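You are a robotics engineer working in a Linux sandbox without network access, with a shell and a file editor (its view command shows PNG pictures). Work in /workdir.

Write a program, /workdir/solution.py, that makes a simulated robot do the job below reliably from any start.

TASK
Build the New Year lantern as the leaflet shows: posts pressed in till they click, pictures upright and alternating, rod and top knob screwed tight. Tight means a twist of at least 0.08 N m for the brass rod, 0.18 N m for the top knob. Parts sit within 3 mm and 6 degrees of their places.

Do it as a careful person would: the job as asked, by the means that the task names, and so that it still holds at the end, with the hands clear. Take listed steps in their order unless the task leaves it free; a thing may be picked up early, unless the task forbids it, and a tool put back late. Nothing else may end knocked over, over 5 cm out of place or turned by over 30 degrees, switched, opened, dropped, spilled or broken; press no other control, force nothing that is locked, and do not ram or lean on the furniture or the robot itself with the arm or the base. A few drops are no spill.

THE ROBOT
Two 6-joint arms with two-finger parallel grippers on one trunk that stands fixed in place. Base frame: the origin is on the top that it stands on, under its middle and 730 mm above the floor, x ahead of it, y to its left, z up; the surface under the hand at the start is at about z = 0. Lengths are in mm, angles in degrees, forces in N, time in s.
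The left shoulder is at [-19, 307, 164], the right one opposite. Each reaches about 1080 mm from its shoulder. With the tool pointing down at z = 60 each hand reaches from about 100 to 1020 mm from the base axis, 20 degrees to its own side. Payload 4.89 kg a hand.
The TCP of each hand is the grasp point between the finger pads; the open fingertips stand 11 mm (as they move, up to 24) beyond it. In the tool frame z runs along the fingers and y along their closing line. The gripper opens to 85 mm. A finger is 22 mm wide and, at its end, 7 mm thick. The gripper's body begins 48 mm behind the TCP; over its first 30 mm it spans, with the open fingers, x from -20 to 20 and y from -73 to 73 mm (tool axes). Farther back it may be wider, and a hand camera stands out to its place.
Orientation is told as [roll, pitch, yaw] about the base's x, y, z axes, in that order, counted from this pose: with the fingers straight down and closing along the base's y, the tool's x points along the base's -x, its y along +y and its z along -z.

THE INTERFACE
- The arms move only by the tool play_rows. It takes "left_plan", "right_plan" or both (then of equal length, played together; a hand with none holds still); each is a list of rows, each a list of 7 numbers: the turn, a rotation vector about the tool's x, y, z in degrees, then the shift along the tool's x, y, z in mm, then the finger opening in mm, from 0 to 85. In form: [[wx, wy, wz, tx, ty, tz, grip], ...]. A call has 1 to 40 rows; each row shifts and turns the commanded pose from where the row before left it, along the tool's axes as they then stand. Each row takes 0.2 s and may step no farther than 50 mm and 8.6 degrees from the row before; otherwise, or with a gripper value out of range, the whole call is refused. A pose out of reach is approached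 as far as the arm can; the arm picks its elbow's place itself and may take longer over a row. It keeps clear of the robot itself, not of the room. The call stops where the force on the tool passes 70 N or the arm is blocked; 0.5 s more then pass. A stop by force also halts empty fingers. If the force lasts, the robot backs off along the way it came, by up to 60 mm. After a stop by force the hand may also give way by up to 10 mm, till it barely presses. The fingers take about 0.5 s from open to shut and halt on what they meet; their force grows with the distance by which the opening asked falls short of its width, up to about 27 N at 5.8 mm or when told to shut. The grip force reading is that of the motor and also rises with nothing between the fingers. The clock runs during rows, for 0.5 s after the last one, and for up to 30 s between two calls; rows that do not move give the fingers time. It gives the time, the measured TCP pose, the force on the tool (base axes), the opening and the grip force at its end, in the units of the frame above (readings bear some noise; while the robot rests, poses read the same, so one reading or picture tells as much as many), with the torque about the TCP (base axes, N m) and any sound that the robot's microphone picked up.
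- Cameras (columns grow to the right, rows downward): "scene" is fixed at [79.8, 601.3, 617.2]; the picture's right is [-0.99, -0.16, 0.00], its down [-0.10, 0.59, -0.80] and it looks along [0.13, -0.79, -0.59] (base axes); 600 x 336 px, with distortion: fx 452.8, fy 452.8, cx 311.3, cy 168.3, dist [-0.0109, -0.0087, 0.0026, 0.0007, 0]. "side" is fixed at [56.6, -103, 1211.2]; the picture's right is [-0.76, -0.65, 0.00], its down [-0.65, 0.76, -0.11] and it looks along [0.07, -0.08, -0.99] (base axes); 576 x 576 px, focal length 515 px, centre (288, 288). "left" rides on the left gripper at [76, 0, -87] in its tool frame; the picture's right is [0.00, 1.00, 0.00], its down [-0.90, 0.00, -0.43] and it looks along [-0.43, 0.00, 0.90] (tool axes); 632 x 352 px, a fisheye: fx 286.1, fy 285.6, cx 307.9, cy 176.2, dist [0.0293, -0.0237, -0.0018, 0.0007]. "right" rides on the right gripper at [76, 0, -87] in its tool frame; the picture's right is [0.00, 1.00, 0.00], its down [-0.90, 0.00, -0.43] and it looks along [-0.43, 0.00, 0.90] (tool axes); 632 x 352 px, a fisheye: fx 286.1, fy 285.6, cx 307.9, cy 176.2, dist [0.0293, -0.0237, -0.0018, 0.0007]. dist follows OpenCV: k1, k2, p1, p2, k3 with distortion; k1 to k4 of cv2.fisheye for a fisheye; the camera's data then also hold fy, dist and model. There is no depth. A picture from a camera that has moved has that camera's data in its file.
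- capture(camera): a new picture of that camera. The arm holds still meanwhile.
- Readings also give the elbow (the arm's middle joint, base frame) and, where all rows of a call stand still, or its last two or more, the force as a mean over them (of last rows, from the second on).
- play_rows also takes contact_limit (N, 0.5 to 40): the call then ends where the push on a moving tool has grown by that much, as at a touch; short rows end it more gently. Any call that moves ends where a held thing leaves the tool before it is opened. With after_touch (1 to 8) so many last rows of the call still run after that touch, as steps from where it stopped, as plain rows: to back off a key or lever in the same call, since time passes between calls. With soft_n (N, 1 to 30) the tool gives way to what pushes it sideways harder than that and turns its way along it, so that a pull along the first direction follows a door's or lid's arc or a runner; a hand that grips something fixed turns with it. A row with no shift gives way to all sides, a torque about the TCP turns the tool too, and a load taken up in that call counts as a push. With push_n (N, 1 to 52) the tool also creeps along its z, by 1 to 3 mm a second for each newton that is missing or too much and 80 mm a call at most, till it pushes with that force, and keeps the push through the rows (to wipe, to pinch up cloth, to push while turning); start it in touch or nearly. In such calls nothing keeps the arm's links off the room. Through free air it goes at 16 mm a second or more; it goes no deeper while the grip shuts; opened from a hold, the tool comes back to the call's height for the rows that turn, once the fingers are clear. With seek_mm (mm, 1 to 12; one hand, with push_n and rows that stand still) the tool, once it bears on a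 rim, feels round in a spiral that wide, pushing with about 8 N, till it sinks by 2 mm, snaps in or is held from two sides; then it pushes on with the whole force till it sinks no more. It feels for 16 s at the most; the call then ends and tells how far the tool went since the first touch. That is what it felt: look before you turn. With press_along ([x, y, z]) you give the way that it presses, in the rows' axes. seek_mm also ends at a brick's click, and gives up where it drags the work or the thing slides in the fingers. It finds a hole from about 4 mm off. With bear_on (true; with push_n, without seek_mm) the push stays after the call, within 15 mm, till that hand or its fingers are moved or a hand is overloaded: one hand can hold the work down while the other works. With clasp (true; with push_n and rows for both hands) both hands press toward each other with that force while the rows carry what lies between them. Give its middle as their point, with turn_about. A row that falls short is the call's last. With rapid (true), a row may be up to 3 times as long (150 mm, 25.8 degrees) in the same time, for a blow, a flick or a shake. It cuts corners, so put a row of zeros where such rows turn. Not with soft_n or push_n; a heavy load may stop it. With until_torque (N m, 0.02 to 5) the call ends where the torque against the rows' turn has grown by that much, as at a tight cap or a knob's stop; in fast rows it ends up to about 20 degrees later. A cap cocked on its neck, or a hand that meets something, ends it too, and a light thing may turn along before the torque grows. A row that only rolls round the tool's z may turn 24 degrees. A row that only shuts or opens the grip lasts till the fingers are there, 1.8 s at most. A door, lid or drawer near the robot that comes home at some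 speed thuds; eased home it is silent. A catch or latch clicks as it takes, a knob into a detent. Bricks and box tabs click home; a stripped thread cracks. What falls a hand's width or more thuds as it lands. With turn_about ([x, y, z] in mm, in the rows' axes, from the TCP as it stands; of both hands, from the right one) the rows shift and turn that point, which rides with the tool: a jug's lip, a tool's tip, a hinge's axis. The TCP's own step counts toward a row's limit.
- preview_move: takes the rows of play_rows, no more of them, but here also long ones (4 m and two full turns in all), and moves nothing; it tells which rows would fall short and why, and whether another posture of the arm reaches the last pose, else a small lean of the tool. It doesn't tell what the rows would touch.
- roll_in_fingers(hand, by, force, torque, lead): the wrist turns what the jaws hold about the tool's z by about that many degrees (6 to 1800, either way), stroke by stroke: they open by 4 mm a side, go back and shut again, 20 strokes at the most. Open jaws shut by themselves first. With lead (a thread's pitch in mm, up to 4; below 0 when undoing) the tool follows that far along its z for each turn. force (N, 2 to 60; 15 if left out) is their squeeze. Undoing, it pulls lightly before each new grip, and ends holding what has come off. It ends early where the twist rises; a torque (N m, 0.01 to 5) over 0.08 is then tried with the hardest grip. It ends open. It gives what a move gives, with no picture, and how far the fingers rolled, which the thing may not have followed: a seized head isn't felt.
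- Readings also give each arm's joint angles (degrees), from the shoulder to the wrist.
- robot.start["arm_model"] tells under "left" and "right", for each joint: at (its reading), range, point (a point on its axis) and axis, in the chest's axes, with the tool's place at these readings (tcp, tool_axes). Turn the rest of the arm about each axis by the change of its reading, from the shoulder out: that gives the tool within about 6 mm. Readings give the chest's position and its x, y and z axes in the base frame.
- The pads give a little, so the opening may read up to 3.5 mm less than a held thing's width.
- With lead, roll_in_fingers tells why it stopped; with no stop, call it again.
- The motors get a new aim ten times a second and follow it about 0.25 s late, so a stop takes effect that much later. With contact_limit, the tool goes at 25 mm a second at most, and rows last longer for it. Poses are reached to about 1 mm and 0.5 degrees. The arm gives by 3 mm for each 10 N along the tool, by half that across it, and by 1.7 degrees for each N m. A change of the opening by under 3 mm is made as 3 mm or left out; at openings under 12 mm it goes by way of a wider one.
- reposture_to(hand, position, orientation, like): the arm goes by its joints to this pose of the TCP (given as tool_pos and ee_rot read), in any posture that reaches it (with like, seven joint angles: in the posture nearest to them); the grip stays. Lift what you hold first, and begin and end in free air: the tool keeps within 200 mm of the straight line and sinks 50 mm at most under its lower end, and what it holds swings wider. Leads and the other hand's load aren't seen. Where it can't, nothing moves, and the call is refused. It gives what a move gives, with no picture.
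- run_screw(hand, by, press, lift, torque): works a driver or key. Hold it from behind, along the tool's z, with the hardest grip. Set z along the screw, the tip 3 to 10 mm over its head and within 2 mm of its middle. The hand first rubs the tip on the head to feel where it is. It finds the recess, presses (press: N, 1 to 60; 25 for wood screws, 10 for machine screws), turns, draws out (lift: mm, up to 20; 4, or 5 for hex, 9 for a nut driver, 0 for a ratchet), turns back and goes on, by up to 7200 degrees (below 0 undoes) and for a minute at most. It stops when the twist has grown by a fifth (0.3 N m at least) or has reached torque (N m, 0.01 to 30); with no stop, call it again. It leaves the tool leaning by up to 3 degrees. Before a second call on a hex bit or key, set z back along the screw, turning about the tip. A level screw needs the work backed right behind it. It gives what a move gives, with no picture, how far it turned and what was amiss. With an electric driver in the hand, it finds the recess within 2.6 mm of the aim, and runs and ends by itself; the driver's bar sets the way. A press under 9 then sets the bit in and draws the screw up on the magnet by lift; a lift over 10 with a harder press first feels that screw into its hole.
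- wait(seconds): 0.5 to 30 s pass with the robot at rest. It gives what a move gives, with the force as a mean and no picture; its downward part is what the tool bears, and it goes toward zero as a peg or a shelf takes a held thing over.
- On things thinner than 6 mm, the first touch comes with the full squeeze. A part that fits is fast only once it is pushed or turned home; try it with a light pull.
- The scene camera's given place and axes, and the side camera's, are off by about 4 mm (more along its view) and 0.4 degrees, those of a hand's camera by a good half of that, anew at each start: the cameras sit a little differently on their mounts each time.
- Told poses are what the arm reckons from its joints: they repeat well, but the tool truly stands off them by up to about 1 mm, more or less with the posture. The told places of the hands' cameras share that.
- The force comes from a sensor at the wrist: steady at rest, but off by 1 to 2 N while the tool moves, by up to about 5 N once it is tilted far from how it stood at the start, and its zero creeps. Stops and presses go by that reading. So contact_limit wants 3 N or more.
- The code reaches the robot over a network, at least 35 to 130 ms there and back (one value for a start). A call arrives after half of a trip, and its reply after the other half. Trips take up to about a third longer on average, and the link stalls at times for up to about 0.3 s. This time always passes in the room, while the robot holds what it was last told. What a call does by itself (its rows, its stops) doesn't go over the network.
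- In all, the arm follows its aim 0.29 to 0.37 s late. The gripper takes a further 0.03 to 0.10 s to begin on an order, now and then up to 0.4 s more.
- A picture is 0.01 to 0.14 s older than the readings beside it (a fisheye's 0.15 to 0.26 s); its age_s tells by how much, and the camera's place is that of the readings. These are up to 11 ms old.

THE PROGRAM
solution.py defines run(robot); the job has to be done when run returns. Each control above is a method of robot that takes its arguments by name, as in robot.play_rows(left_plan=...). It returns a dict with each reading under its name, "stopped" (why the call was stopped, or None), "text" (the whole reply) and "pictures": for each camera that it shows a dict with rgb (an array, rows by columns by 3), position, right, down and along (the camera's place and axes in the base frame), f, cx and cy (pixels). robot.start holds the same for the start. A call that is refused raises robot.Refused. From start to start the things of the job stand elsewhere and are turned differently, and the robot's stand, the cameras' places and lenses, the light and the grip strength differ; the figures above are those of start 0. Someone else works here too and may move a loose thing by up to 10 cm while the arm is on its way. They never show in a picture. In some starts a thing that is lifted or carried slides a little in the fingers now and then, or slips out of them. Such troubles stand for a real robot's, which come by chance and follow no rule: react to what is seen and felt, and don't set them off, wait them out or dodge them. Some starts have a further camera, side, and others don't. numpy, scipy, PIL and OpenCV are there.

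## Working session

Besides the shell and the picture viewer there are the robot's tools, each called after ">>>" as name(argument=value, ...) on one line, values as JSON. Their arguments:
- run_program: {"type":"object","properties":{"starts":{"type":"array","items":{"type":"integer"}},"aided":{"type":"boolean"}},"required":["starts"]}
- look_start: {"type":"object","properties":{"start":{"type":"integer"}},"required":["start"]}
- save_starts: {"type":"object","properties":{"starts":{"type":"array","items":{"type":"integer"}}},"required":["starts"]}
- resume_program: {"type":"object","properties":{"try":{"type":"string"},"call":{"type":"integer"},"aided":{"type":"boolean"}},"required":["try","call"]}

Start 0 reads:
t: 0.0
left_tool_pos: [473.9, -31.6, 265.3]
left_ee_rot: [0.0, 0.0, 0.0]
left_contact_force: [0.0, 0.0, 0.0]
left_torque: [0.0, 0.0, 0.0]
left_finger_gap: 85.1
left_gripper_force: 0.1
left_joint angles: [34.8, 15.2, 0.0, 84.7, 99.8, 90.0, 34.8]
left_elbow: [146.9, 351.1, 574.1]
right_tool_pos: [358.1, -919.6, 299.0]
right_ee_rot: [0.0, 0.0, 0.0]
right_contact_force: [0.0, 0.0, 0.0]
right_torque: [0.0, 0.0, 0.0]
right_finger_gap: 85.1
right_gripper_force: 0.0
right_joint angles: [134.1, -80.1, 0.0, 41.0, -39.1, 90.0, 134.1]
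right_elbow: [347.0, -725.1, 236.9]
chest position: [-0.2, -0.0, 164.0]
chest axes: [[1.0, 0.0, 0.0], [0.0, 1.0, 0.0], [0.0, 0.0, 1.0]]
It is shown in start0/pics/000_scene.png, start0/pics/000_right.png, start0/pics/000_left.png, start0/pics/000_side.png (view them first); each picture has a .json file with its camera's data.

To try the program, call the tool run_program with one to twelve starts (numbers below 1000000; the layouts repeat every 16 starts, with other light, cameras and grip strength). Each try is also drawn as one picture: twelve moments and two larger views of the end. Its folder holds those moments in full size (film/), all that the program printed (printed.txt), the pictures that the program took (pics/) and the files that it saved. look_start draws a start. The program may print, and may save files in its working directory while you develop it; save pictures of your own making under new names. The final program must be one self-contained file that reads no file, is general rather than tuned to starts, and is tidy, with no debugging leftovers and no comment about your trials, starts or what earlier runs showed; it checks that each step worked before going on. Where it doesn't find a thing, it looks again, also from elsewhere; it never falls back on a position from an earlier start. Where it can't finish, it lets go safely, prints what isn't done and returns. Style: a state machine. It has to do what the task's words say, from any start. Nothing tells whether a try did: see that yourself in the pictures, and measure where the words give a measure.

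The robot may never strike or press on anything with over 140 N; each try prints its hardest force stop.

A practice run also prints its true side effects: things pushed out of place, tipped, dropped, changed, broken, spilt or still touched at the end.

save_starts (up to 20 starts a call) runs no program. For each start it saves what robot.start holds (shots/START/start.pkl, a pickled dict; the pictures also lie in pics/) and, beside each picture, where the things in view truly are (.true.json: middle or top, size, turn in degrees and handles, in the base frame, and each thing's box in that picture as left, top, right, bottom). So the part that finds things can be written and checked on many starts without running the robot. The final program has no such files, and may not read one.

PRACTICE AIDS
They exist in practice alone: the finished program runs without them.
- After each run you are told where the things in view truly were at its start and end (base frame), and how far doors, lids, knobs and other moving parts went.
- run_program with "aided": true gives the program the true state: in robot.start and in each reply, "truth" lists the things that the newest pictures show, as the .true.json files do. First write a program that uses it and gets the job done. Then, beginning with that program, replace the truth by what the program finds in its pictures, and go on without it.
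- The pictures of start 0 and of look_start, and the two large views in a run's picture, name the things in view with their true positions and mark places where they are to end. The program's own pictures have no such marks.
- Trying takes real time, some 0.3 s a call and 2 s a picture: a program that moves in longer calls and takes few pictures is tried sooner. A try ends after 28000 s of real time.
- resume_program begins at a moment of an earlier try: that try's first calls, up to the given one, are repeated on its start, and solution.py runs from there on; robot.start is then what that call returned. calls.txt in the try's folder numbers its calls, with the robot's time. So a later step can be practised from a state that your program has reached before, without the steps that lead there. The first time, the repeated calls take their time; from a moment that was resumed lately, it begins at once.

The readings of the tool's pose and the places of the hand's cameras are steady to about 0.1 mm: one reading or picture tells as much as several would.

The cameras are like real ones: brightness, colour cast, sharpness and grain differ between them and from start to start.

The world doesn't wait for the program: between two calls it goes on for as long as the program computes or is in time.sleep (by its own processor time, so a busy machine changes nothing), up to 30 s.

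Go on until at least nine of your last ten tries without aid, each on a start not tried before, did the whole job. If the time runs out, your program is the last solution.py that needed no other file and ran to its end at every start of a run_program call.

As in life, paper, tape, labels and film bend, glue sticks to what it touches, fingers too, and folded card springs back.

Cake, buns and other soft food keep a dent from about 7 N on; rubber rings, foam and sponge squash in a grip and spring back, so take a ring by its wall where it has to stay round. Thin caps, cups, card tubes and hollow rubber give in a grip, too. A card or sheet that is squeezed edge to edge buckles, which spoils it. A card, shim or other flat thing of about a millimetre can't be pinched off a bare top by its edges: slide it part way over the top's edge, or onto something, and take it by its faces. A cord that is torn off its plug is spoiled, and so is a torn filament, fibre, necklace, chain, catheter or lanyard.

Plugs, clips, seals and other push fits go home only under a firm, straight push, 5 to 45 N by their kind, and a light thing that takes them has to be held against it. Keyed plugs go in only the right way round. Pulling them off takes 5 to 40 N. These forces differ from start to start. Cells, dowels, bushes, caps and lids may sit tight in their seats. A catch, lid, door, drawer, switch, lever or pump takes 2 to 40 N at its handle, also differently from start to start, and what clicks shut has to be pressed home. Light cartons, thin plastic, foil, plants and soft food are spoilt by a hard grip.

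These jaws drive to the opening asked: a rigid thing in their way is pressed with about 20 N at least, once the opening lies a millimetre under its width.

```bash
cd /workdir && ls -laR . | head -50 && for f in start0/pics/*.json; do echo $f; cat $f; echo; done; nproc; free -g; python3 -c "import cv2, numpy, scipy; print(cv2.__version__, numpy.__version__, scipy.__version__)"
```

```text
.:
total 16
drwxr-xr-x  4 agent agent 4096 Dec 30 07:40 .
drwxr-xr-x 22 root  root  4096 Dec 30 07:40 ..
drwxr-xr-x  2 agent agent 4096 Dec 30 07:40 pics
drwxr-xr-x  3 agent agent 4096 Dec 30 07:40 start0

./pics:
total 8
drwxr-xr-x 2 agent agent 4096 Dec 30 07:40 .
drwxr-xr-x 4 agent agent 4096 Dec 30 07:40 ..

./start0:
total 12
drwxr-xr-x 3 agent agent 4096 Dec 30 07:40 .
drwxr-xr-x 4 agent agent 4096 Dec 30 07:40 ..
drwxr-xr-x 2 agent agent 4096 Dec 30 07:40 pics

./start0/pics:
total 1480
drwxr-xr-x 2 agent agent   4096 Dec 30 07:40 .
drwxr-xr-x 3 agent agent   4096 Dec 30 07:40 ..
-rw-r--r-- 1 agent agent    270 Jan  1  1970 000_left.json
-rw-r--r-- 1 agent agent 312715 Jan  1  1970 000_left.png
-rw-r--r-- 1 agent agent    269 Jan  1  1970 000_right.json
-rw-r--r-- 1 agent agent 295527 Jan  1  1970 000_right.png
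-rw-r--r-- 1 agent agent    273 Jan  1  1970 000_scene.json
-rw-r--r-- 1 agent agent 307208 Jan  1  1970 000_scene.png
-rw-r--r-- 1 agent agent    197 Jan  1  1970 000_side.json
-rw-r--r-- 1 agent agent 561177 Jan  1  1970 000_side.png
start0/pics/000_left.json
{"position": [398.4, -31.1, 352.9], "right": [0.0003, 1.0, -0.0009], "down": [0.9031, 0.0002, 0.4294], "along": [0.4294, -0.0009, -0.9031], "f": 286.1, "cx": 307.9, "cy": 176.2, "fy": 285.6, "dist": [0.0293, -0.0237, -0.0018, 0.0007], "model": "fisheye", "age_s": 0.187}
start0/pics/000_right.json
{"position": [280.9, -920.6, 385.5], "right": [0.0002, 1.0, -0.0007], "down": [0.903, 0.0001, 0.4297], "along": [0.4297, -0.0007, -0.903], "f": 286.1, "cx": 307.9, "cy": 176.2, "fy": 285.6, "dist": [0.0293, -0.0237, -0.0018, 0.0007], "model": "fisheye", "age_s": 0.182}
start0/pics/000_scene.json
{"position": [79.8, 601.3, 617.2], "right": [-0.9863, -0.1647, 0.0], "down": [-0.098, 0.5868, -0.8038], "along": [0.1324, -0.7928, -0.5949], "f": 452.8, "cx": 311.3, "cy": 168.3, "fy": 452.8, "dist": [-0.0109, -0.0087, 0.0026, 0.0007, 0], "model": "radial", "age_s": 0.023}
start0/pics/000_side.json
{"position": [56.6, -103.0, 1211.2], "right": [-0.7602, -0.6497, 0.0], "down": [-0.6459, 0.7558, -0.1074], "along": [0.0698, -0.0817, -0.9942], "f": 515.1, "cx": 288.0, "cy": 288.0, "age_s": 0.026}
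2
               total        used        free      shared  buff/cache   available
Mem:               3           0           3           0           0           3
Swap:              0           0           0
4.12.0 2.3.5 1.16.1
```

View /workdir/start0/pics/000_scene.png

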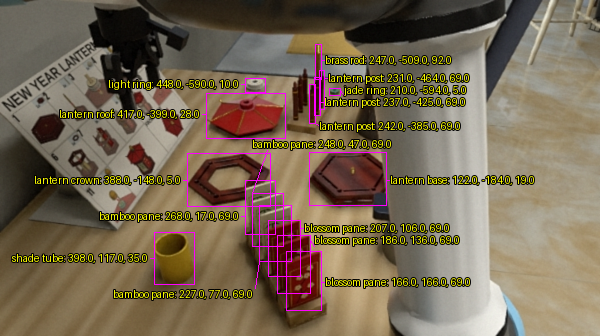

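View /workdir/start0/pics/000_left.png

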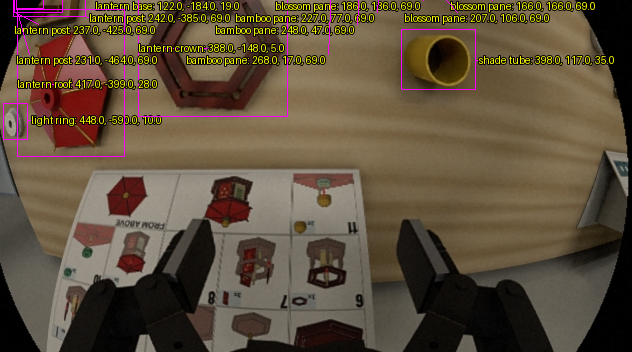

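View /workdir/start0/pics/000_right.png

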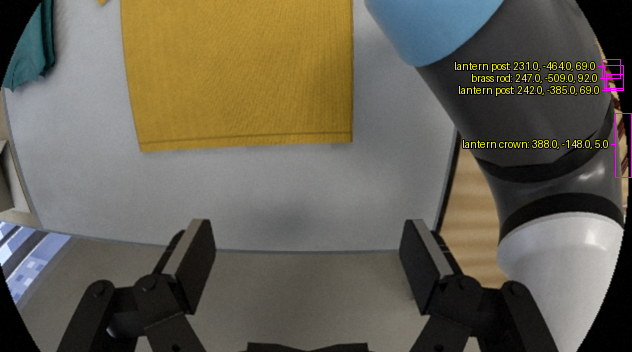

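View /workdir/start0/pics/000_side.png

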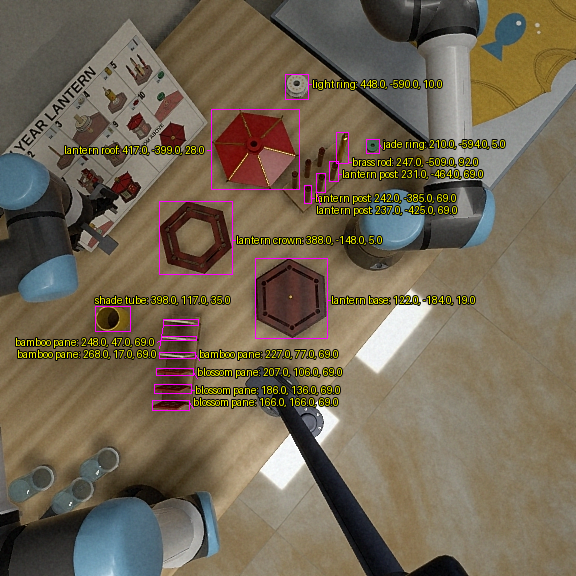

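>>> save_starts(starts=[0,1,2,3,4,5,6,7,8,9,10,11,12,13,14,15])

```text
shots/0: start.pkl, pics/000_scene.true.json, pics/000_right.true.json, pics/000_left.true.json, pics/000_side.true.json
shots/1: start.pkl, pics/000_scene.true.json, pics/000_right.true.json, pics/000_left.true.json, pics/000_side.true.json
shots/2: start.pkl, pics/000_scene.true.json, pics/000_right.true.json, pics/000_left.true.json, pics/000_side.true.json
shots/3: start.pkl, pics/000_scene.true.json, pics/000_right.true.json, pics/000_left.true.json, pics/000_side.true.json
shots/4: start.pkl, pics/000_scene.true.json, pics/000_right.true.json, pics/000_left.true.json, pics/000_side.true.json
shots/5: start.pkl, pics/000_scene.true.json, pics/000_right.true.json, pics/000_left.true.json, pics/000_side.true.json
shots/6: start.pkl, pics/000_scene.true.json, pics/000_right.true.json, pics/000_left.true.json, pics/000_side.true.json
shots/7: start.pkl, pics/000_scene.true.json, pics/000_right.true.json, pics/000_left.true.json, pics/000_side.true.json
shots/8: start.pkl, pics/000_scene.true.json, pics/000_right.true.json, pics/000_left.true.json, pics/000_side.true.json
shots/9: start.pkl, pics/000_scene.true.json, pics/000_right.true.json, pics/000_left.true.json, pics/000_side.true.json
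shots/10: start.pkl, pics/000_scene.true.json, pics/000_right.true.json, pics/000_left.true.json, pics/000_side.true.json
shots/11: start.pkl, pics/000_scene.true.json, pics/000_right.true.json, pics/000_left.true.json, pics/000_side.true.json
shots/12: start.pkl, pics/000_scene.true.json, pics/000_right.true.json, pics/000_left.true.json, pics/000_side.true.json
shots/13: start.pkl, pics/000_scene.true.json, pics/000_right.true.json, pics/000_left.true.json, pics/000_side.true.json
shots/14: start.pkl, pics/000_scene.true.json, pics/000_right.true.json, pics/000_left.true.json, pics/000_side.true.json
shots/15: start.pkl, pics/000_scene.true.json, pics/000_right.true.json, pics/000_left.true.json, pics/000_side.true.json
```

```bash
cd /workdir && ls -R shots/0 shots/1; cat shots/0/pics/000_side.true.json; echo; python3 -c "
import pickle
d=pickle.load(open('shots/0/start.pkl','rb'))
for k,v in d.items():
    if k=='pictures':
        for c,p in v.items(): print(c,{kk:(vv.shape if kk=='rgb' else vv) for kk,vv in p.items()})
    else: print(k,':',v)
"
```

```text
shots/0:
pics
start.pkl

shots/0/pics:
000_left.json
000_left.png
000_left.true.json
000_right.json
000_right.png
000_right.true.json
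000_scene.json
000_scene.png
000_scene.true.json
000_side.json
000_side.png
000_side.true.json

shots/1:
pics
start.pkl

shots/1/pics:
000_left.json
000_left.png
000_left.true.json
000_right.json
000_right.png
000_right.true.json
000_scene.json
000_scene.png
000_scene.true.json
000_side.json
000_side.png
000_side.true.json
{"time_s": 0.0, "things": [{"name": "lantern base", "centre": [122.0, -184.0, 19.0], "size": [188.0, 163.0, 37.0], "yaw": -47.0, "tilt": 0, "foot_top_z": [0.0, 37.0], "box": [255, 258, 327, 338]}, {"name": "light ring", "centre": [448.0, -590.0, 10.0], "size": [58.0, 58.0, 20.0], "yaw": -169.0, "tilt": 0, "foot_top_z": [0.0, 20.0], "box": [285, 74, 308, 99]}, {"name": "shade tube", "centre": [398.0, 117.0, 35.0], "size": [55.0, 55.0, 70.0], "yaw": -174.0, "tilt": 0, "foot_top_z": [0.0, 70.0], "box": [95, 306, 130, 331]}, {"name": "lantern crown", "centre": [388.0, -148.0, 5.0], "size": [180.0, 156.0, 10.0], "yaw": -35.0, "tilt": 0, "foot_top_z": [0.0, 10.0], "box": [159, 201, 232, 274]}, {"name": "blossom pane", "centre": [166.0, 166.0, 69.0], "size": [52.0, 4.0, 126.0], "yaw": 34.0, "tilt": 0, "foot_top_z": [6.0, 132.0], "box": [152, 400, 189, 410]}, {"name": "blossom pane", "centre": [186.0, 136.0, 69.0], "size": [52.0, 4.0, 126.0], "yaw": 34.0, "tilt": 0, "foot_top_z": [6.0, 132.0], "box": [154, 384, 191, 393]}, {"name": "blossom pane", "centre": [207.0, 106.0, 69.0], "size": [52.0, 4.0, 126.0], "yaw": 34.0, "tilt": 0, "foot_top_z": [6.0, 132.0], "box": [156, 368, 193, 375]}, {"name": "bamboo pane", "centre": [227.0, 77.0, 69.0], "size": [52.0, 4.0, 126.0], "yaw": 34.0, "tilt": 0, "foot_top_z": [6.0, 132.0], "box": [159, 352, 195, 358]}, {"name": "bamboo pane", "centre": [248.0, 47.0, 69.0], "size": [52.0, 4.0, 126.0], "yaw": 34.0, "tilt": 0, "foot_top_z":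 [6.0, 132.0], "box": [161, 336, 196, 340]}, {"name": "bamboo pane", "centre": [268.0, 17.0, 69.0], "size": [52.0, 4.0, 126.0], "yaw": 34.0, "tilt": 0, "foot_top_z": [6.0, 132.0], "box": [163, 319, 198, 325]}, {"name": "lantern roof", "centre": [417.0, -399.0, 28.0], "size": [213.0, 186.0, 56.0], "yaw": -89.0, "tilt": 0, "foot_top_z": [0.0, 56.0], "box": [211, 109, 299, 189]}, {"name": "jade ring", "centre": [210.0, -594.0, 5.0], "size": [30.0, 30.0, 10.0], "yaw": -27.0, "tilt": 0, "foot_top_z": [0.0, 10.0], "box": [366, 139, 379, 153]}, {"name": "brass rod", "centre": [247.0, -509.0, 92.0], "size": [14.0, 14.0, 175.0], "yaw": 172.0, "tilt": 0, "foot_top_z": [5.0, 180.0], "box": [336, 132, 348, 163]}, {"name": "lantern post", "centre": [242.0, -385.0, 69.0], "size": [14.0, 14.0, 117.0], "yaw": 172.0, "tilt": 0, "foot_top_z": [10.0, 127.0], "box": [304, 185, 311, 203]}, {"name": "lantern post", "centre": [237.0, -425.0, 69.0], "size": [14.0, 14.0, 117.0], "yaw": 172.0, "tilt": 0, "foot_top_z": [10.0, 127.0], "box": [316, 173, 325, 192]}, {"name": "lantern post", "centre": [231.0, -464.0, 69.0], "size": [14.0, 14.0, 117.0], "yaw": 172.0, "tilt": 0, "foot_top_z": [10.0, 127.0], "box": [329, 161, 338, 181]}]}
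stopped : None
text : t: 0.0
left_tool_pos: [473.9, -31.6, 265.3]
left_ee_rot: [0.0, 0.0, 0.0]
left_contact_force: [0.0, 0.0, 0.0]
left_torque: [0.0, 0.0, 0.0]
left_finger_gap: 85.1
left_gripper_force: 0.1
left_joint angles: [34.8, 15.2, 0.0, 84.7, 99.8, 90.0, 34.8]
left_elbow: [146.9, 351.1, 574.1]
right_tool_pos: [358.1, -919.6, 299.0]
right_ee_rot: [0.0, 0.0, 0.0]
right_contact_force: [0.0, 0.0, 0.0]
right_torque: [0.0, 0.0, 0.0]
right_finger_gap: 85.1
right_gripper_force: 0.0
right_joint angles: [134.1, -80.1, 0.0, 41.0, -39.1, 90.0, 134.1]
right_elbow: [347.0, -725.1, 236.9]
chest position: [-0.2, -0.0, 164.0]
chest axes: [[1.0, 0.0, 0.0], [0.0, 1.0, 0.0], [0.0, 0.0, 1.0]]
t : 0.0
left_tool_pos : [473.9, -31.6, 265.3]
left_ee_rot : [0.0, 0.0, 0.0]
left_contact_force : [0.0, 0.0, 0.0]
left_torque : [0.0, 0.0, 0.0]
left_finger_gap : 85.1
left_gripper_force : 0.1
left_joint angles : [34.8, 15.2, 0.0, 84.7, 99.8, 90.0, 34.8]
left_elbow : [146.9, 351.1, 574.1]
right_tool_pos : [358.1, -919.6, 299.0]
right_ee_rot : [0.0, 0.0, 0.0]
right_contact_force : [0.0, 0.0, 0.0]
right_torque : [0.0, 0.0, 0.0]
right_finger_gap : 85.1
right_gripper_force : 0.0
right_joint angles : [134.1, -80.1, 0.0, 41.0, -39.1, 90.0, 134.1]
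right_elbow : [347.0, -725.1, 236.9]
chest position : [-0.2, -0.0, 164.0]
chest axes : [[1.0, 0.0, 0.0], [0.0, 1.0, 0.0], [0.0, 0.0, 1.0]]
scene {'position': array([ 79.8, 601.3, 617.2]), 'right': array([-0.9863, -0.1647,  0.    ]), 'down': array([-0.098 ,  0.5868, -0.8038]), 'along': array([ 0.1324, -0.7928, -0.5949]), 'f': 452.8, 'cx': 311.3, 'cy': 168.3, 'fy': 452.8, 'dist': array([-0.0109, -0.0087,  0.0026,  0.0007,  0.    ]), 'model': 'radial', 'age_s': 0.023, 'rgb': (336, 600, 3)}
right {'position': array([ 280.9, -920.6,  385.5]), 'right': array([ 2.e-04,  1.e+00, -7.e-04]), 'down': array([9.030e-01, 1.000e-04, 4.297e-01]), 'along': array([ 4.297e-01, -7.000e-04, -9.030e-01]), 'f': 286.1, 'cx': 307.9, 'cy': 176.2, 'fy': 285.6, 'dist': array([ 0.0293, -0.0237, -0.0018,  0.0007]), 'model': 'fisheye', 'age_s': 0.182, 'rgb': (352, 632, 3)}
left {'position': array([398.4, -31.1, 352.9]), 'right': array([ 3.e-04,  1.e+00, -9.e-04]), 'down': array([9.031e-01, 2.000e-04, 4.294e-01]), 'along': array([ 4.294e-01, -9.000e-04, -9.031e-01]), 'f': 286.1, 'cx': 307.9, 'cy': 176.2, 'fy': 285.6, 'dist': array([ 0.0293, -0.0237, -0.0018,  0.0007]), 'model': 'fisheye', 'age_s': 0.187, 'rgb': (352, 632, 3)}
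side {'position': array([  56.6, -103. , 1211.2]), 'right': array([-0.7602, -0.6497,  0.    ]), 'down': array([-0.6459,  0.7558, -0.1074]), 'along': array([ 0.0698, -0.0817, -0.9942]), 'f': 515.1, 'cx': 288.0, 'cy': 288.0, 'age_s': 0.026, 'rgb': (576, 576, 3)}
arm_model : {'left': {'at': [34.85, 15.17, 0.0, 84.66, 99.83, 89.96, 34.84], 'range': [[-170.0, 170.0], [-95.0, 112.0], [0.0, 0.0], [2.0, 164.0], [-66.0, 273.0], [-170.0, 170.0], [-175.0, 175.0]], 'point': [[60.0, 420.0, 0.0], [-18.9, 306.7, 0.0], [-18.9, 306.7, 0.0], [147.3, 350.7, 410.2], [464.2, 130.0, 343.3], [391.7, 25.8, 343.3], [473.7, -31.4, 243.4]], 'axis': [[0.0, 0.0, -1.0], [0.5714, 0.8207, 0.0], [0.0, 0.0, 0.0], [0.5714, 0.8207, 0.0], [-0.5714, -0.8207, 0.0], [0.8207, -0.5714, 0.0001], [0.0003, 0.0006, 1.0]], 'slides': [False, False, False, False, False, False, False], 'tcp': [473.7, -31.5, 101.3], 'tool_axes': [[-1.0, 0.0002, 0.0003], [0.0002, 1.0, -0.0006], [-0.0003, -0.0006, -1.0]]}, 'right': {'at': [134.14, -80.11, 0.0, 40.96, -39.15, 90.0, 134.14], 'range': [[-170.0, 170.0], [-95.0, 112.0], [0.0, 0.0], [2.0, 164.0], [-66.0, 273.0], [-170.0, 170.0], [-175.0, 175.0]], 'point': [[60.0, -420.0, 0.0], [-39.0, -516.1, 0.0], [-39.0, -516.1, 0.0], [346.5, -725.4, 73.0], [518.9, -902.9, 377.1], [427.7, -991.4, 377.1], [358.1, -919.6, 277.1]], 'axis': [[0.0, 0.0, 1.0], [-0.7177, -0.6964, 0.0], [0.0, 0.0, 0.0], [-0.7177, -0.6964, 0.0], [0.7177, 0.6964, 0.0], [0.6964, -0.7177, 0.0001], [0.0001, -0.0001, -1.0]], 'slides': [False, False, False, False, False, False, False], 'tcp': [358.1, -919.6, 135.0], 'tool_axes': [[-1.0, 0.0001, -0.0001], [0.0001, 1.0, -0.0001], [0.0001, -0.0001, -1.0]]}}
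```

```bash
cd /workdir && mkdir -p tmp && cat > tmp/sum.py <<'E'
import pickle,json,glob,os,numpy as np
for s in range(16):
    d=pickle.load(open(f'shots/{s}/start.pkl','rb'))
    print('==',s,list(d['pictures']),'L',d['left_tool_pos'],d['left_ee_rot'],'R',d['right_tool_pos'],d['right_ee_rot'],'chest',d['chest position'], d['chest axes'][0])
    print('   Lj',d['left_joint angles'],'Rj',d['right_joint angles'], d['arm_model']['left']['point'][0], d['arm_model']['right']['point'][0])
    for c,p in d['pictures'].items():
        print('   ',c,p['position'],p['along'],p['rgb'].shape,p['f'],p.get('model'))
    seen={}
    for f in glob.glob(f'shots/{s}/pics/*.true.json'):
        for t in json.load(open(f))['things']:
            seen[(t['name'],tuple(t['centre']))]=t
    for k in sorted(seen): 
        t=seen[k]; print('      ',t['name'],t['centre'],t['size'],t['yaw'],t['tilt'],t['foot_top_z'],{kk:v for kk,v in t.items() if kk not in('name','centre','size','yaw','tilt','foot_top_z','box')} or '')
E
python3 tmp/sum.py | head -230
```

```text
== 0 ['scene', 'right', 'left', 'side'] L [473.9, -31.6, 265.3] [0.0, 0.0, 0.0] R [358.1, -919.6, 299.0] [0.0, 0.0, 0.0] chest [-0.2, -0.0, 164.0] [1.0, 0.0, 0.0]
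   Lj [34.8, 15.2, 0.0, 84.7, 99.8, 90.0, 34.8] Rj [134.1, -80.1, 0.0, 41.0, -39.1, 90.0, 134.1] [60.0, 420.0, 0.0] [60.0, -420.0, 0.0]
    scene [ 79.8 601.3 617.2] [ 0.1324 -0.7928 -0.5949] (336, 600, 3) 452.8 radial
    right [ 280.9 -920.6  385.5] [ 4.297e-01 -7.000e-04 -9.030e-01] (352, 632, 3) 286.1 fisheye
    left [398.4 -31.1 352.9] [ 4.294e-01 -9.000e-04 -9.031e-01] (352, 632, 3) 286.1 fisheye
    side [  56.6 -103.  1211.2] [ 0.0698 -0.0817 -0.9942] (576, 576, 3) 515.1 None
       bamboo pane [227.0, 77.0, 69.0] [52.0, 4.0, 126.0] 34.0 0 [6.0, 132.0] 
       bamboo pane [248.0, 47.0, 69.0] [52.0, 4.0, 126.0] 34.0 0 [6.0, 132.0] 
       bamboo pane [268.0, 17.0, 69.0] [52.0, 4.0, 126.0] 34.0 0 [6.0, 132.0] 
       blossom pane [166.0, 166.0, 69.0] [52.0, 4.0, 126.0] 34.0 0 [6.0, 132.0] 
       blossom pane [186.0, 136.0, 69.0] [52.0, 4.0, 126.0] 34.0 0 [6.0, 132.0] 
       blossom pane [207.0, 106.0, 69.0] [52.0, 4.0, 126.0] 34.0 0 [6.0, 132.0] 
       brass rod [247.0, -509.0, 92.0] [14.0, 14.0, 175.0] 172.0 0 [5.0, 180.0] 
       jade ring [210.0, -594.0, 5.0] [30.0, 30.0, 10.0] -27.0 0 [0.0, 10.0] 
       lantern base [122.0, -184.0, 19.0] [188.0, 163.0, 37.0] -47.0 0 [0.0, 37.0] 
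       lantern crown [388.0, -148.0, 5.0] [180.0, 156.0, 10.0] -35.0 0 [0.0, 10.0] 
       lantern post [231.0, -464.0, 69.0] [14.0, 14.0, 117.0] 172.0 0 [10.0, 127.0] 
       lantern post [237.0, -425.0, 69.0] [14.0, 14.0, 117.0] 172.0 0 [10.0, 127.0] 
       lantern post [242.0, -385.0, 69.0] [14.0, 14.0, 117.0] 172.0 0 [10.0, 127.0] 
       lantern roof [417.0, -399.0, 28.0] [213.0, 186.0, 56.0] -89.0 0 [0.0, 56.0] 
       light ring [448.0, -590.0, 10.0] [58.0, 58.0, 20.0] -169.0 0 [0.0, 20.0] 
       shade tube [398.0, 117.0, 35.0] [55.0, 55.0, 70.0] -174.0 0 [0.0, 70.0] 
== 1 ['scene', 'right', 'left', 'side'] L [471.8, -51.8, 298.8] [0.0, 0.0, -0.1] R [373.5, -202.0, 168.0] [0.0, 0.0, 0.0] chest [0.2, -0.1, 164.1] [1.0, 0.0, 0.0]
   Lj [36.5, 16.5, 0.0, 77.9, 94.4, 90.0, 36.4] Rj [14.3, -13.1, 0.0, 128.5, 115.3, 90.0, 14.3] [60.0, 420.0, 0.0] [60.0, -420.0, 0.0]
    scene [  512.9 -1276.5   543.1] [-0.3308  0.8145 -0.4766] (336, 600, 3) 402.6 radial
    right [ 298.8 -200.7  254.7] [ 4.302e-01  7.000e-04 -9.027e-01] (352, 632, 3) 286.1 fisheye
    left [396.1 -51.7 386.6] [ 4.307e-01  6.000e-04 -9.025e-01] (352, 632, 3) 286.1 fisheye
    side [  42.1 -239.2 1196.1] [ 0.1234 -0.0998 -0.9873] (576, 576, 3) 474.5 None
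       bamboo pane [151.0, -217.0, 69.0] [52.0, 4.0, 126.0] 1.0 0 [6.0, 132.0] 
       bamboo pane [153.0, -251.0, 69.0] [52.0, 4.0, 126.0] 1.0 3 [6.0, 132.0] 
       bamboo pane [236.0, -290.0, 29.0] [52.0, 4.0, 126.0] -180.0 93 [0.0, 59.0] 
       blossom pane [150.0, -145.0, 69.0] [52.0, 4.0, 126.0] 1.0 0 [6.0, 132.0] 
       blossom pane [150.0, -109.0, 69.0] [52.0, 4.0, 126.0] 1.0 0 [6.0, 132.0] 
       blossom pane [151.0, -181.0, 69.0] [52.0, 4.0, 126.0] 1.0 0 [6.0, 132.0] 
       brass rod [172.0, -697.0, 92.0] [14.0, 14.0, 175.0] 168.0 0 [5.0, 180.0] 
       jade ring [112.0, -766.0, 5.0] [30.0, 30.0, 10.0] -8.0 0 [0.0, 10.0] 
       lantern base [378.0, -373.0, 19.0] [188.0, 163.0, 37.0] 102.0 0 [0.0, 37.0] 
       lantern crown [405.0, 0.0, 5.0] [180.0, 156.0, 10.0] -49.0 0 [0.0, 10.0] 
       lantern post [158.0, -652.0, 69.0] [14.0, 14.0, 117.0] 168.0 0 [10.0, 127.0] 
       lantern post [166.0, -612.0, 69.0] [14.0, 14.0, 117.0] 168.0 0 [10.0, 127.0] 
       lantern post [174.0, -573.0, 69.0] [14.0, 14.0, 117.0] 168.0 0 [10.0, 127.0] 
       lantern roof [428.0, -627.0, 28.0] [213.0, 186.0, 56.0] -89.0 0 [0.0, 56.0] 
       light ring [361.0, -788.0, 10.0] [58.0, 58.0, 20.0] -98.0 0 [0.0, 20.0] 
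       shade tube [191.0, -41.0, 35.0] [55.0, 55.0, 70.0] 0.0 0 [0.0, 70.0] 
== 2 ['scene', 'right', 'left', 'side'] L [469.4, -69.8, 269.9] [0.0, 0.0, 0.0] R [349.2, -902.7, 335.5] [0.0, 0.0, 0.0] chest [-0.1, 0.1, 164.1] [1.0, 0.0, 0.0]
   Lj [38.0, 18.7, 0.0, 79.4, 98.1, 90.0, 38.0] Rj [-72.8, 7.4, 0.0, 83.8, 91.2, 90.0, -72.8] [60.0, 420.0, 0.0] [60.0, -420.0, 0.0]
    scene [560.1 417.8 499.5] [-0.3523 -0.7949 -0.4939] (336, 600, 3) 385.4 radial
    right [ 275.5 -903.4  421.8] [ 0.4319 -0.0011 -0.9019] (352, 632, 3) 286.1 fisheye
    left [393.3 -69.9 357.7] [ 4.325e-01 -9.000e-04 -9.016e-01] (352, 632, 3) 286.1 fisheye
    side [-49.4  26.3 970.1] [ 0.2973 -0.4149 -0.8599] (576, 576, 3) 492.8 None
       bamboo pane [276.0, -198.0, 69.0] [52.0, 4.0, 126.0] 3.0 0 [6.0, 132.0] 
       bamboo pane [277.0, -234.0, 69.0] [52.0, 4.0, 126.0] 3.0 0 [6.0, 132.0] 
       bamboo pane [279.0, -270.0, 69.0] [52.0, 4.0, 126.0] 3.0 0 [6.0, 132.0] 
       blossom pane [271.0, -91.0, 69.0] [52.0, 4.0, 126.0] 3.0 0 [6.0, 132.0] 
       blossom pane [273.0, -127.0, 69.0] [52.0, 4.0, 126.0] 3.0 0 [6.0, 132.0] 
       blossom pane [274.0, -162.0, 69.0] [52.0, 4.0, 126.0] 3.0 0 [6.0, 132.0] 
       brass rod [243.0, -752.0, 92.0] [14.0, 14.0, 175.0] 180.0 0 [5.0, 180.0] 
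       jade ring [159.0, -602.0, 5.0] [30.0, 30.0, 10.0] -76.0 0 [0.0, 10.0] 
       lantern base [359.0, -442.0, 19.0] [188.0, 163.0, 37.0] -12.0 0 [0.0, 37.0] 
       lantern crown [475.0, -148.0, 5.0] [180.0, 156.0, 10.0] -7.0 0 [0.0, 10.0] 
       lantern post [221.0, -710.0, 69.0] [14.0, 14.0, 117.0] 180.0 0 [10.0, 127.0] 
       lantern post [222.0, -670.0, 69.0] [14.0, 14.0, 117.0] 180.0 0 [10.0, 127.0] 
       lantern post [222.0, -630.0, 69.0] [14.0, 14.0, 117.0] 180.0 0 [10.0, 127.0] 
       lantern roof [415.0, -657.0, 28.0] [213.0, 186.0, 56.0] -180.0 0 [0.0, 56.0] 
       light ring [366.0, -871.0, 10.0] [58.0, 58.0, 20.0] 89.0 0 [0.0, 20.0] 
       shade tube [145.0, -237.0, 35.0] [55.0, 55.0, 70.0] 46.0 0 [0.0, 70.0] 
== 3 ['scene', 'right', 'left', 'side'] L [473.5, -28.2, 275.2] [0.0, 0.0, 0.0] R [350.2, -896.7, 328.4] [0.0, 0.0, 0.0] chest [-0.0, -0.1, 163.9] [1.0, 0.0, 0.0]
   Lj [34.6, 14.7, 0.0, 83.9, 98.5, 90.0, 34.6] Rj [-72.6, 6.7, 0.0, 85.5, 92.3, 90.0, -72.6] [60.0, 420.0, 0.0] [60.0, -420.0, 0.0]
    scene [ -910.1 -1697.8   656.5] [ 0.6447  0.7038 -0.2984] (336, 600, 3) 452.8 radial
    right [ 272.9 -895.5  415.1] [ 4.301e-01  3.000e-04 -9.028e-01] (352, 632, 3) 286.1 fisheye
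    left [398.5 -28.4 362.8] [ 4.290e-01  7.000e-04 -9.032e-01] (352, 632, 3) 286.1 fisheye
    side [ 390.  -360.6 1171.4] [-0.1784 -0.0288 -0.9835] (576, 576, 3) 512.3 None
       bamboo pane [212.0, -174.0, 69.0] [52.0, 4.0, 126.0] 12.0 0 [6.0, 132.0] 
       bamboo pane [219.0, -210.0, 69.0] [52.0, 4.0, 126.0] 12.0 0 [6.0, 132.0] 
       bamboo pane [227.0, -245.0, 69.0] [52.0, 4.0, 126.0] 12.0 0 [6.0, 132.0] 
       blossom pane [189.0, -69.0, 69.0] [52.0, 4.0, 126.0] 12.0 0 [6.0, 132.0] 
       blossom pane [196.0, -104.0, 69.0] [52.0, 4.0, 126.0] 12.0 0 [6.0, 132.0] 
       blossom pane [204.0, -139.0, 69.0] [52.0, 4.0, 126.0] 12.0 0 [6.0, 132.0] 
       brass rod [195.0, -745.0, 92.0] [14.0, 14.0, 175.0] 157.0 0 [5.0, 180.0] 
       jade ring [200.0, -860.0, 5.0] [30.0, 30.0, 10.0] 71.0 0 [0.0, 10.0] 
       lantern base [264.0, -413.0, 19.0] [188.0, 163.0, 37.0] -171.0 0 [0.0, 37.0] 
       lantern crown [433.0, -149.0, 5.0] [180.0, 156.0, 10.0] -24.0 0 [0.0, 10.0] 
       lantern post [192.0, -698.0, 69.0] [14.0, 14.0, 117.0] 157.0 0 [10.0, 127.0] 
       lantern post [208.0, -661.0, 69.0] [14.0, 14.0, 117.0] 157.0 0 [10.0, 127.0] 
       lantern post [224.0, -624.0, 69.0] [14.0, 14.0, 117.0] 157.0 0 [10.0, 127.0] 
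       lantern roof [427.0, -689.0, 28.0] [213.0, 186.0, 56.0] -89.0 0 [0.0, 56.0] 
       light ring [339.0, -870.0, 10.0] [58.0, 58.0, 20.0] -13.0 0 [0.0, 20.0] 
       shade tube [49.0, -107.0, 35.0] [55.0, 55.0, 70.0] -117.0 0 [0.0, 70.0] 
== 4 ['scene', 'right', 'left', 'side'] L [557.9, -56.7, 311.9] [-0.1, 0.0, 0.0] R [207.2, -919.8, 266.5] [0.1, 0.0, 0.0] chest [0.1, 0.0, 164.1] [1.0, 0.0, 0.0]
   Lj [32.5, 25.6, 0.0, 63.4, 89.1, 90.0, 32.5] Rj [-88.5, 2.7, 0.0, 99.0, 101.6, 90.0, -88.4] [60.0, 420.0, 0.0] [60.0, -420.0, 0.0]
    scene [-105.8  -37.5  845.1] [ 0.3965 -0.2744 -0.8761] (336, 600, 3) 252.8 radial
    right [ 131.6 -921.1  353.2] [ 0.4293  0.0024 -0.9031] (352, 632, 3) 286.1 fisheye
    left [481.9 -56.6 399.4] [ 4.306e-01 -1.000e-04 -9.025e-01] (352, 632, 3) 286.1 fisheye
    side [ 576.7 -290.1 1095.1] [-0.3313 -0.0928 -0.9389] (576, 576, 3) 436.4 None
       bamboo pane [220.0, -142.0, 69.0] [52.0, 4.0, 126.0] 1.0 0 [6.0, 132.0] 
       bamboo pane [221.0, -214.0, 69.0] [52.0, 4.0, 126.0] 1.0 0 [6.0, 132.0] 
       bamboo pane [221.0, -178.0, 69.0] [52.0, 4.0, 126.0] 1.0 0 [6.0, 132.0] 
       blossom pane [218.0, -34.0, 69.0] [52.0, 4.0, 126.0] 1.0 0 [6.0, 132.0] 
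       blossom pane [219.0, -106.0, 69.0] [52.0, 4.0, 126.0] 1.0 0 [6.0, 132.0] 
       blossom pane [219.0, -70.0, 69.0] [52.0, 4.0, 126.0] 1.0 0 [6.0, 132.0] 
       brass rod [256.0, -644.0, 92.0] [14.0, 14.0, 175.0] -178.0 0 [5.0, 180.0] 
       jade ring [353.0, -762.0, 5.0] [30.0, 30.0, 10.0] 73.0 0 [0.0, 10.0] 
       lantern base [254.0, -370.0, 19.0] [188.0, 163.0, 37.0] 79.0 0 [0.0, 37.0] 
       lantern crown [374.0, -108.0, 5.0] [180.0, 156.0, 10.0] 176.0 0 [0.0, 10.0] 
       lantern post [230.0, -523.0, 69.0] [14.0, 14.0, 117.0] -178.0 0 [10.0, 127.0] 
       lantern post [231.0, -563.0, 69.0] [14.0, 14.0, 117.0] -178.0 0 [10.0, 127.0] 
       lantern post [232.0, -603.0, 69.0] [14.0, 14.0, 117.0] -178.0 0 [10.0, 127.0] 
       lantern roof [420.0, -605.0, 28.0] [213.0, 186.0, 56.0] -90.0 0 [0.0, 56.0] 
       light ring [229.0, -815.0, 10.0] [58.0, 58.0, 20.0] -167.0 0 [0.0, 20.0] 
       shade tube [67.0, -286.0, 35.0] [55.0, 55.0, 70.0] 54.0 0 [0.0, 70.0] 
== 5 ['scene', 'right', 'left', 'side'] L [384.3, -57.5, 308.0] [0.0, -0.1, 0.0] R [242.0, -303.8, 358.3] [-0.1, -0.1, 0.0] chest [0.1, -0.1, 164.0] [1.0, 0.0, 0.0]
   Lj [42.4, 9.6, 0.0, 85.3, 94.9, 90.0, 42.4] Rj [-5.7, -44.7, 0.0, 114.7, 70.1, 90.1, -5.7] [60.0, 420.0, 0.0] [60.0, -420.0, 0.0]
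    scene [-203.3 -427.1 1491. ] [ 0.3309 -0.0355 -0.943 ] (336, 600, 3) 452.8 radial
    right [ 166.8 -302.   444.8] [ 0.4327 -0.0017 -0.9015] (352, 632, 3) 286.1 fisheye
    left [308.6 -58.  395.8] [ 0.4324 -0.0019 -0.9016] (352, 632, 3) 286.1 fisheye
    side [ 527.  -917.7 1491. ] [-0.1765  0.2445 -0.9535] (576, 576, 3) 652.7 None
       bamboo pane [214.0, -331.0, 69.0] [52.0, 4.0, 126.0] -5.0 0 [6.0, 132.0] 
       bamboo pane [217.0, -295.0, 69.0] [52.0, 4.0, 126.0] -5.0 0 [6.0, 132.0] 
       bamboo pane [221.0, -259.0, 69.0] [52.0, 4.0, 126.0] -5.0 0 [6.0, 132.0] 
       blossom pane [224.0, -223.0, 69.0] [52.0, 4.0, 126.0] -5.0 0 [6.0, 132.0] 
       blossom pane [227.0, -187.0, 69.0] [52.0, 4.0, 126.0] -5.0 0 [6.0, 132.0] 
       blossom pane [231.0, -151.0, 69.0] [52.0, 4.0, 126.0] -5.0 0 [6.0, 132.0] 
       brass rod [150.0, -810.0, 92.0] [14.0, 14.0, 175.0] -179.0 0 [5.0, 180.0] 
       jade ring [478.0, -942.0, 5.0] [30.0, 30.0, 10.0] 12.0 0 [0.0, 10.0] 
       lantern base [294.0, -530.0, 19.0] [188.0, 163.0, 37.0] -10.0 0 [0.0, 37.0] 
       lantern crown [507.0, -210.0, 5.0] [180.0, 156.0, 10.0] -42.0 0 [0.0, 10.0] 
       lantern post [127.0, -688.0, 69.0] [14.0, 14.0, 117.0] -179.0 0 [10.0, 127.0] 
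       lantern post [128.0, -768.0, 69.0] [14.0, 14.0, 117.0] -179.0 0 [10.0, 127.0] 
       lantern post [128.0, -728.0, 69.0] [14.0, 14.0, 117.0] -179.0 0 [10.0, 127.0] 
       lantern roof [391.0, -758.0, 28.0] [213.0, 186.0, 56.0] -96.0 0 [0.0, 56.0] 
       light ring [229.0, -952.0, 10.0] [58.0, 58.0, 20.0] -7.0 0 [0.0, 20.0] 
       shade tube [69.0, -171.0, 35.0] [55.0, 55.0, 70.0] -102.0 0 [0.0, 70.0] 
== 6 ['scene', 'right', 'left', 'side'] L [474.8, -16.8, 266.5] [-0.1, -0.1, 0.0] R [512.4, -281.5, 272.7] [-0.1, -0.1, 0.2] chest [-0.1, -0.2, 164.2] [1.0, 0.0, 0.0]
   Lj [33.6, 13.7, 0.0, 86.3, 100.1, 90.0, 33.6] Rj [0.6, -4.3, 0.0, 105.0, 100.8, 90.1, 0.4] [60.0, 420.0, 0.0] [60.0, -420.0, 0.0]
    scene [  97.6 -828.  1072.7] [ 0.119   0.306  -0.9446] (336, 600, 3) 297.9 radial
    right [ 437.7 -281.3  359. ] [ 4.311e-01 -4.000e-04 -9.023e-01] (352, 632, 3) 286.1 fisheye
    left [398.7 -17.1 354.2] [ 0.4315 -0.0019 -0.9022] (352, 632, 3) 286.1 fisheye
    side [ 177.  -224.2 1473.7] [ 0.0446 -0.1558 -0.9868] (576, 576, 3) 787.7 None
       bamboo pane [225.0, -310.0, 69.0] [52.0, 4.0, 126.0] 0.0 0 [6.0, 132.0] 
       bamboo pane [225.0, -274.0, 69.0] [52.0, 4.0, 126.0] 0.0 0 [6.0, 132.0] 
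       bamboo pane [225.0, -238.0, 69.0] [52.0, 4.0, 126.0] 0.0 0 [6.0, 132.0] 
       blossom pane [225.0, -202.0, 69.0] [52.0, 4.0, 126.0] 0.0 0 [6.0, 132.0] 
       blossom pane [225.0, -166.0, 69.0] [52.0, 4.0, 126.0] 0.0 0 [6.0, 132.0] 
       blossom pane [225.0, -130.0, 69.0] [52.0, 4.0, 126.0] 0.0 0 [6.0, 132.0] 
       brass rod [266.0, -750.0, 92.0] [14.0, 14.0, 175.0] -163.0 0 [5.0, 180.0] 
       jade ring [495.0, -816.0, 5.0] [30.0, 30.0, 10.0] -88.0 0 [0.0, 10.0] 
       lantern base [308.0, -433.0, 19.0] [188.0, 163.0, 37.0] 6.0 0 [0.0, 37.0] 
       lantern crown [421.0, -212.0, 5.0] [180.0, 156.0, 10.0] 93.0 0 [0.0, 10.0] 
       lantern post [210.0, -640.0, 69.0] [14.0, 14.0, 117.0] -163.0 0 [10.0, 127.0] 
       lantern post [221.0, -678.0, 69.0] [14.0, 14.0, 117.0] -163.0 0 [10.0, 127.0] 
       lantern post [233.0, -717.0, 69.0] [14.0, 14.0, 117.0] -163.0 0 [10.0, 127.0] 
       lantern post [252.0, -627.0, 69.0] [14.0, 14.0, 117.0] -163.0 0 [10.0, 127.0] 
       lantern roof [428.0, -677.0, 28.0] [213.0, 186.0, 56.0] -90.0 0 [0.0, 56.0] 
       light ring [159.0, -917.0, 10.0] [58.0, 58.0, 20.0] -95.0 0 [0.0, 20.0] 
== 7 ['scene', 'right', 'left', 'side'] L [472.8, -40.2, 273.8] [-0.1, 0.2, 0.4] R [373.4, -418.5, 296.2] [0.0, 0.0, 0.0] chest [0.1, 0.1, 164.0] [1.0, 0.0, 0.0]
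   Lj [35.5, 15.8, 0.0, 82.5, 98.2, 89.9, 35.9] Rj [-25.1, -29.4, 0.0, 118.8, 89.4, 90.0, -25.1] [60.0, 420.0, 0.0] [60.0, -420.0, 0.0]
    scene [ 13.7 691.2 406.9] [ 0.2619 -0.9213 -0.2875] (336, 600, 3) 452.8 radial
    right [ 299.4 -418.5  382.9] [ 0.4289 -0.0011 -0.9033] (352, 632, 3) 286.1 fisheye
    left [397.2 -40.7 361.6] [ 4.266e-01  4.000e-04 -9.045e-01] (352, 632, 3) 286.1 fisheye
    side [  65.5 -254.1 1090.2] [ 0.1669  0.1639 -0.9723] (576, 576, 3) 593.4 None
       bamboo pane [273.0, 16.0, 69.0] [52.0, 4.0, 126.0] -10.0 0 [6.0, 132.0] 
       bamboo pane [280.0, 51.0, 69.0] [52.0, 4.0, 126.0] -10.0 0 [6.0, 132.0] 
       bamboo pane [286.0, 87.0, 69.0] [52.0, 4.0, 126.0] -10.0 0 [6.0, 132.0] 
       blossom pane [293.0, 122.0, 69.0] [52.0, 4.0, 126.0] -10.0 0 [6.0, 132.0] 
       blossom pane [299.0, 158.0, 69.0] [52.0, 4.0, 126.0] -10.0 0 [6.0, 132.0] 
       blossom pane [306.0, 193.0, 69.0] [52.0, 4.0, 126.0] -10.0 0 [6.0, 132.0] 
       brass rod [240.0, -452.0, 92.0] [14.0, 14.0, 175.0] -179.0 0 [5.0, 180.0] 
       lantern base [162.0, -169.0, 19.0] [188.0, 163.0, 37.0] 20.0 0 [0.0, 37.0] 
       lantern crown [420.0, -114.0, 5.0] [180.0, 156.0, 10.0] 174.0 0 [0.0, 10.0] 
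       lantern post [215.0, -330.0, 69.0] [14.0, 14.0, 117.0] -179.0 0 [10.0, 127.0] 
       lantern post [216.0, -370.0, 69.0] [14.0, 14.0, 117.0] -179.0 0 [10.0, 127.0] 
       lantern post [217.0, -410.0, 69.0] [14.0, 14.0, 117.0] -179.0 0 [10.0, 127.0] 
       lantern post [259.0, -329.0, 69.0] [14.0, 14.0, 117.0] -179.0 0 [10.0, 127.0] 
       lantern roof [434.0, -348.0, 28.0] [213.0, 186.0, 56.0] -84.0 0 [0.0, 56.0] 
       light ring [112.0, -548.0, 10.0] [58.0, 58.0, 20.0] -140.0 0 [0.0, 20.0] 
       shade tube [131.0, 196.0, 35.0] [55.0, 55.0, 70.0] 132.0 0 [0.0, 70.0] 
== 8 ['scene', 'right', 'left', 'side'] L [472.8, -40.5, 288.3] [0.0, 0.0, 0.0] R [374.1, -202.0, 167.5] [-0.2, 0.1, 0.1] chest [-0.0, 0.0, 164.0] [1.0, 0.0, 0.0]
   Lj [35.6, 15.5, 0.0, 80.8, 96.4, 90.0, 35.6] Rj [14.3, -13.0, 0.0, 128.4, 115.3, 90.1, 14.2] [60.0, 420.0, 0.0] [60.0, -420.0, 0.0]
    scene [  414.3 -1366.3   431.2] [-0.2045  0.9075 -0.3668] (336, 600, 3) 412.3 radial
    right [ 297.1 -200.5  254.1] [ 0.4295 -0.0019 -0.9031] (352, 632, 3) 286.1 fisheye
    left [397.5 -40.2 376.1] [ 0.4303 -0.0011 -0.9027] (352, 632, 3) 286.1 fisheye
    side [-274.4 -343.1 1502.2] [ 0.3099 -0.0171 -0.9506] (576, 576, 3) 791.3 None
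       bamboo pane [121.0, -201.0, 69.0] [52.0, 4.0, 126.0] 35.0 0 [6.0, 132.0] 
       bamboo pane [143.0, -227.0, 69.0] [52.0, 4.0, 126.0] 35.0 3 [6.0, 132.0] 
       bamboo pane [163.0, -259.0, 69.0] [52.0, 4.0, 126.0] 35.0 0 [6.0, 132.0] 
       blossom pane [58.0, -113.0, 69.0] [52.0, 4.0, 126.0] 35.0 0 [6.0, 132.0] 
       blossom pane [79.0, -142.0, 69.0] [52.0, 4.0, 126.0] 35.0 0 [6.0, 132.0] 
       blossom pane [100.0, -171.0, 69.0] [52.0, 4.0, 126.0] 35.0 0 [6.0, 132.0] 
       brass rod [192.0, -656.0, 92.0] [14.0, 14.0, 175.0] 169.0 0 [5.0, 180.0] 
       jade ring [393.0, -830.0, 5.0] [30.0, 30.0, 10.0] 62.0 0 [0.0, 10.0] 
       lantern base [372.0, -363.0, 19.0] [188.0, 163.0, 37.0] -1.0 0 [0.0, 37.0] 
       lantern crown [391.0, -24.0, 5.0] [180.0, 156.0, 10.0] -69.0 0 [0.0, 10.0] 
       lantern post [178.0, -611.0, 69.0] [14.0, 14.0, 117.0] 169.0 0 [10.0, 127.0] 
       lantern post [186.0, -572.0, 69.0] [14.0, 14.0, 117.0] 169.0 0 [10.0, 127.0] 
       lantern post [193.0, -532.0, 69.0] [14.0, 14.0, 117.0] 169.0 0 [10.0, 127.0] 
       lantern roof [380.0, -657.0, 28.0] [213.0, 186.0, 56.0] -83.0 0 [0.0, 56.0] 
       light ring [45.0, -744.0, 10.0] [58.0, 58.0, 20.0] -96.0 0 [0.0, 20.0] 
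       shade tube [335.0, -204.0, 35.0] [55.0, 55.0, 70.0] 126.0 0 [0.0, 70.0] 
== 9 ['scene', 'right', 'left', 'side'] L [388.1, -20.0, 340.7] [0.0, 0.0, -0.1] R [349.7, -900.1, 264.5] [0.0, -0.1, 0.0] chest [-0.1, -0.1, 164.0] [1.0, -0.0004, 0.0]
   Lj [39.2, 5.4, 0.0, 85.3, 90.7, 90.0, 39.1] Rj [-72.7, 8.2, 0.0, 93.3, 101.5, 89.9, -72.8] [60.0, 420.0, 0.0] [60.0, -420.0, 0.0]
    scene [ 624.1 -498.9 1168.7] [-0.3596  0.1765 -0.9163] (336, 600, 3) 372.5 radial
    right [ 272.3 -900.4  350.9] [ 4.310e-01  4.000e-04 -9.024e-01] (352, 632, 3) 286.1 fisheye
    left [312.5 -19.6 428.1] [ 4.301e-01 -3.000e-04 -9.027e-01] (352, 632, 3) 286.1 fisheye
    side [ -336.  -1389.9  1578. ] [ 0.3109  0.5462 -0.7778] (576, 576, 3) 791.3 None
       bamboo pane [214.0, -112.0, 69.0] [52.0, 4.0, 126.0] 5.0 0 [6.0, 132.0] 
       bamboo pane [217.0, -148.0, 69.0] [52.0, 4.0, 126.0] 5.0 0 [6.0, 132.0] 
       bamboo pane [220.0, -184.0, 69.0] [52.0, 4.0, 126.0] 5.0 0 [6.0, 132.0] 
       blossom pane [205.0, -4.0, 69.0] [52.0, 4.0, 126.0] 5.0 0 [6.0, 132.0] 
       blossom pane [208.0, -40.0, 69.0] [52.0, 4.0, 126.0] 5.0 0 [6.0, 132.0] 
       blossom pane [211.0, -76.0, 69.0] [52.0, 4.0, 126.0] 5.0 0 [6.0, 132.0] 
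       brass rod [233.0, -692.0, 92.0] [14.0, 14.0, 175.0] 178.0 0 [5.0, 180.0] 
       jade ring [221.0, -773.0, 5.0] [30.0, 30.0, 10.0] 74.0 0 [0.0, 10.0] 
       lantern base [254.0, -374.0, 19.0] [188.0, 163.0, 37.0] -164.0 0 [0.0, 37.0] 
       lantern crown [466.0, -4.0, 5.0] [180.0, 156.0, 10.0] -95.0 0 [0.0, 10.0] 
       lantern post [212.0, -649.0, 69.0] [14.0, 14.0, 117.0] 178.0 0 [10.0, 127.0] 
       lantern post [213.0, -609.0, 69.0] [14.0, 14.0, 117.0] 178.0 0 [10.0, 127.0] 
       lantern post [215.0, -569.0, 69.0] [14.0, 14.0, 117.0] 178.0 0 [10.0, 127.0] 
       lantern roof [407.0, -606.0, 28.0] [213.0, 186.0, 56.0] -87.0 0 [0.0, 56.0] 
       light ring [315.0, -803.0, 10.0] [58.0, 58.0, 20.0] 137.0 0 [0.0, 20.0] 
       shade tube [61.0, -204.0, 35.0] [55.0, 55.0, 70.0] 80.0 0 [0.0, 70.0] 
== 10 ['scene', 'right', 'left', 'side'] L [561.1, -2.2, 333.3] [0.0, 0.0, 0.0] R [70.8, -851.6, 410.3] [-0.1, -0.1, -0.1] chest [0.1, 0.1, 164.0] [1.0, 0.0, 0.0]
   Lj [28.3, 20.7, 0.0, 67.3, 88.0, 90.0, 28.3] Rj [109.5, -75.1, 0.0, 60.4, -14.8, 90.0, 109.6] [60.0, 420.0, 0.0] [60.0, -420.0, 0.0]
    scene [ -51.2 -268.  1236.7] [ 0.2899 -0.1708 -0.9417] (336, 600, 3) 385.6 radial
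    right [  -6.5 -851.   496.7] [ 4.319e-01 -1.000e-04 -9.019e-01] (352, 632, 3) 286.1 fisheye
    left [485.9  -2.3 420.8] [ 0.4303  0.0013 -0.9026] (352, 632, 3) 286.1 fisheye
    side [ 579.1 -183.6 1564.6] [-0.2384 -0.2723 -0.9322] (576, 576, 3) 764.6 None
       bamboo pane [207.0, -401.0, 69.0] [52.0, 4.0, 126.0] 2.0 0 [6.0, 132.0] 
       bamboo pane [208.0, -437.0, 69.0] [52.0, 4.0, 126.0] 2.0 0 [6.0, 132.0] 
       bamboo pane [209.0, -473.0, 69.0] [52.0, 4.0, 126.0] 2.0 0 [6.0, 132.0] 
       blossom pane [204.0, -293.0, 69.0] [52.0, 4.0, 126.0] 2.0 0 [6.0, 132.0] 
```

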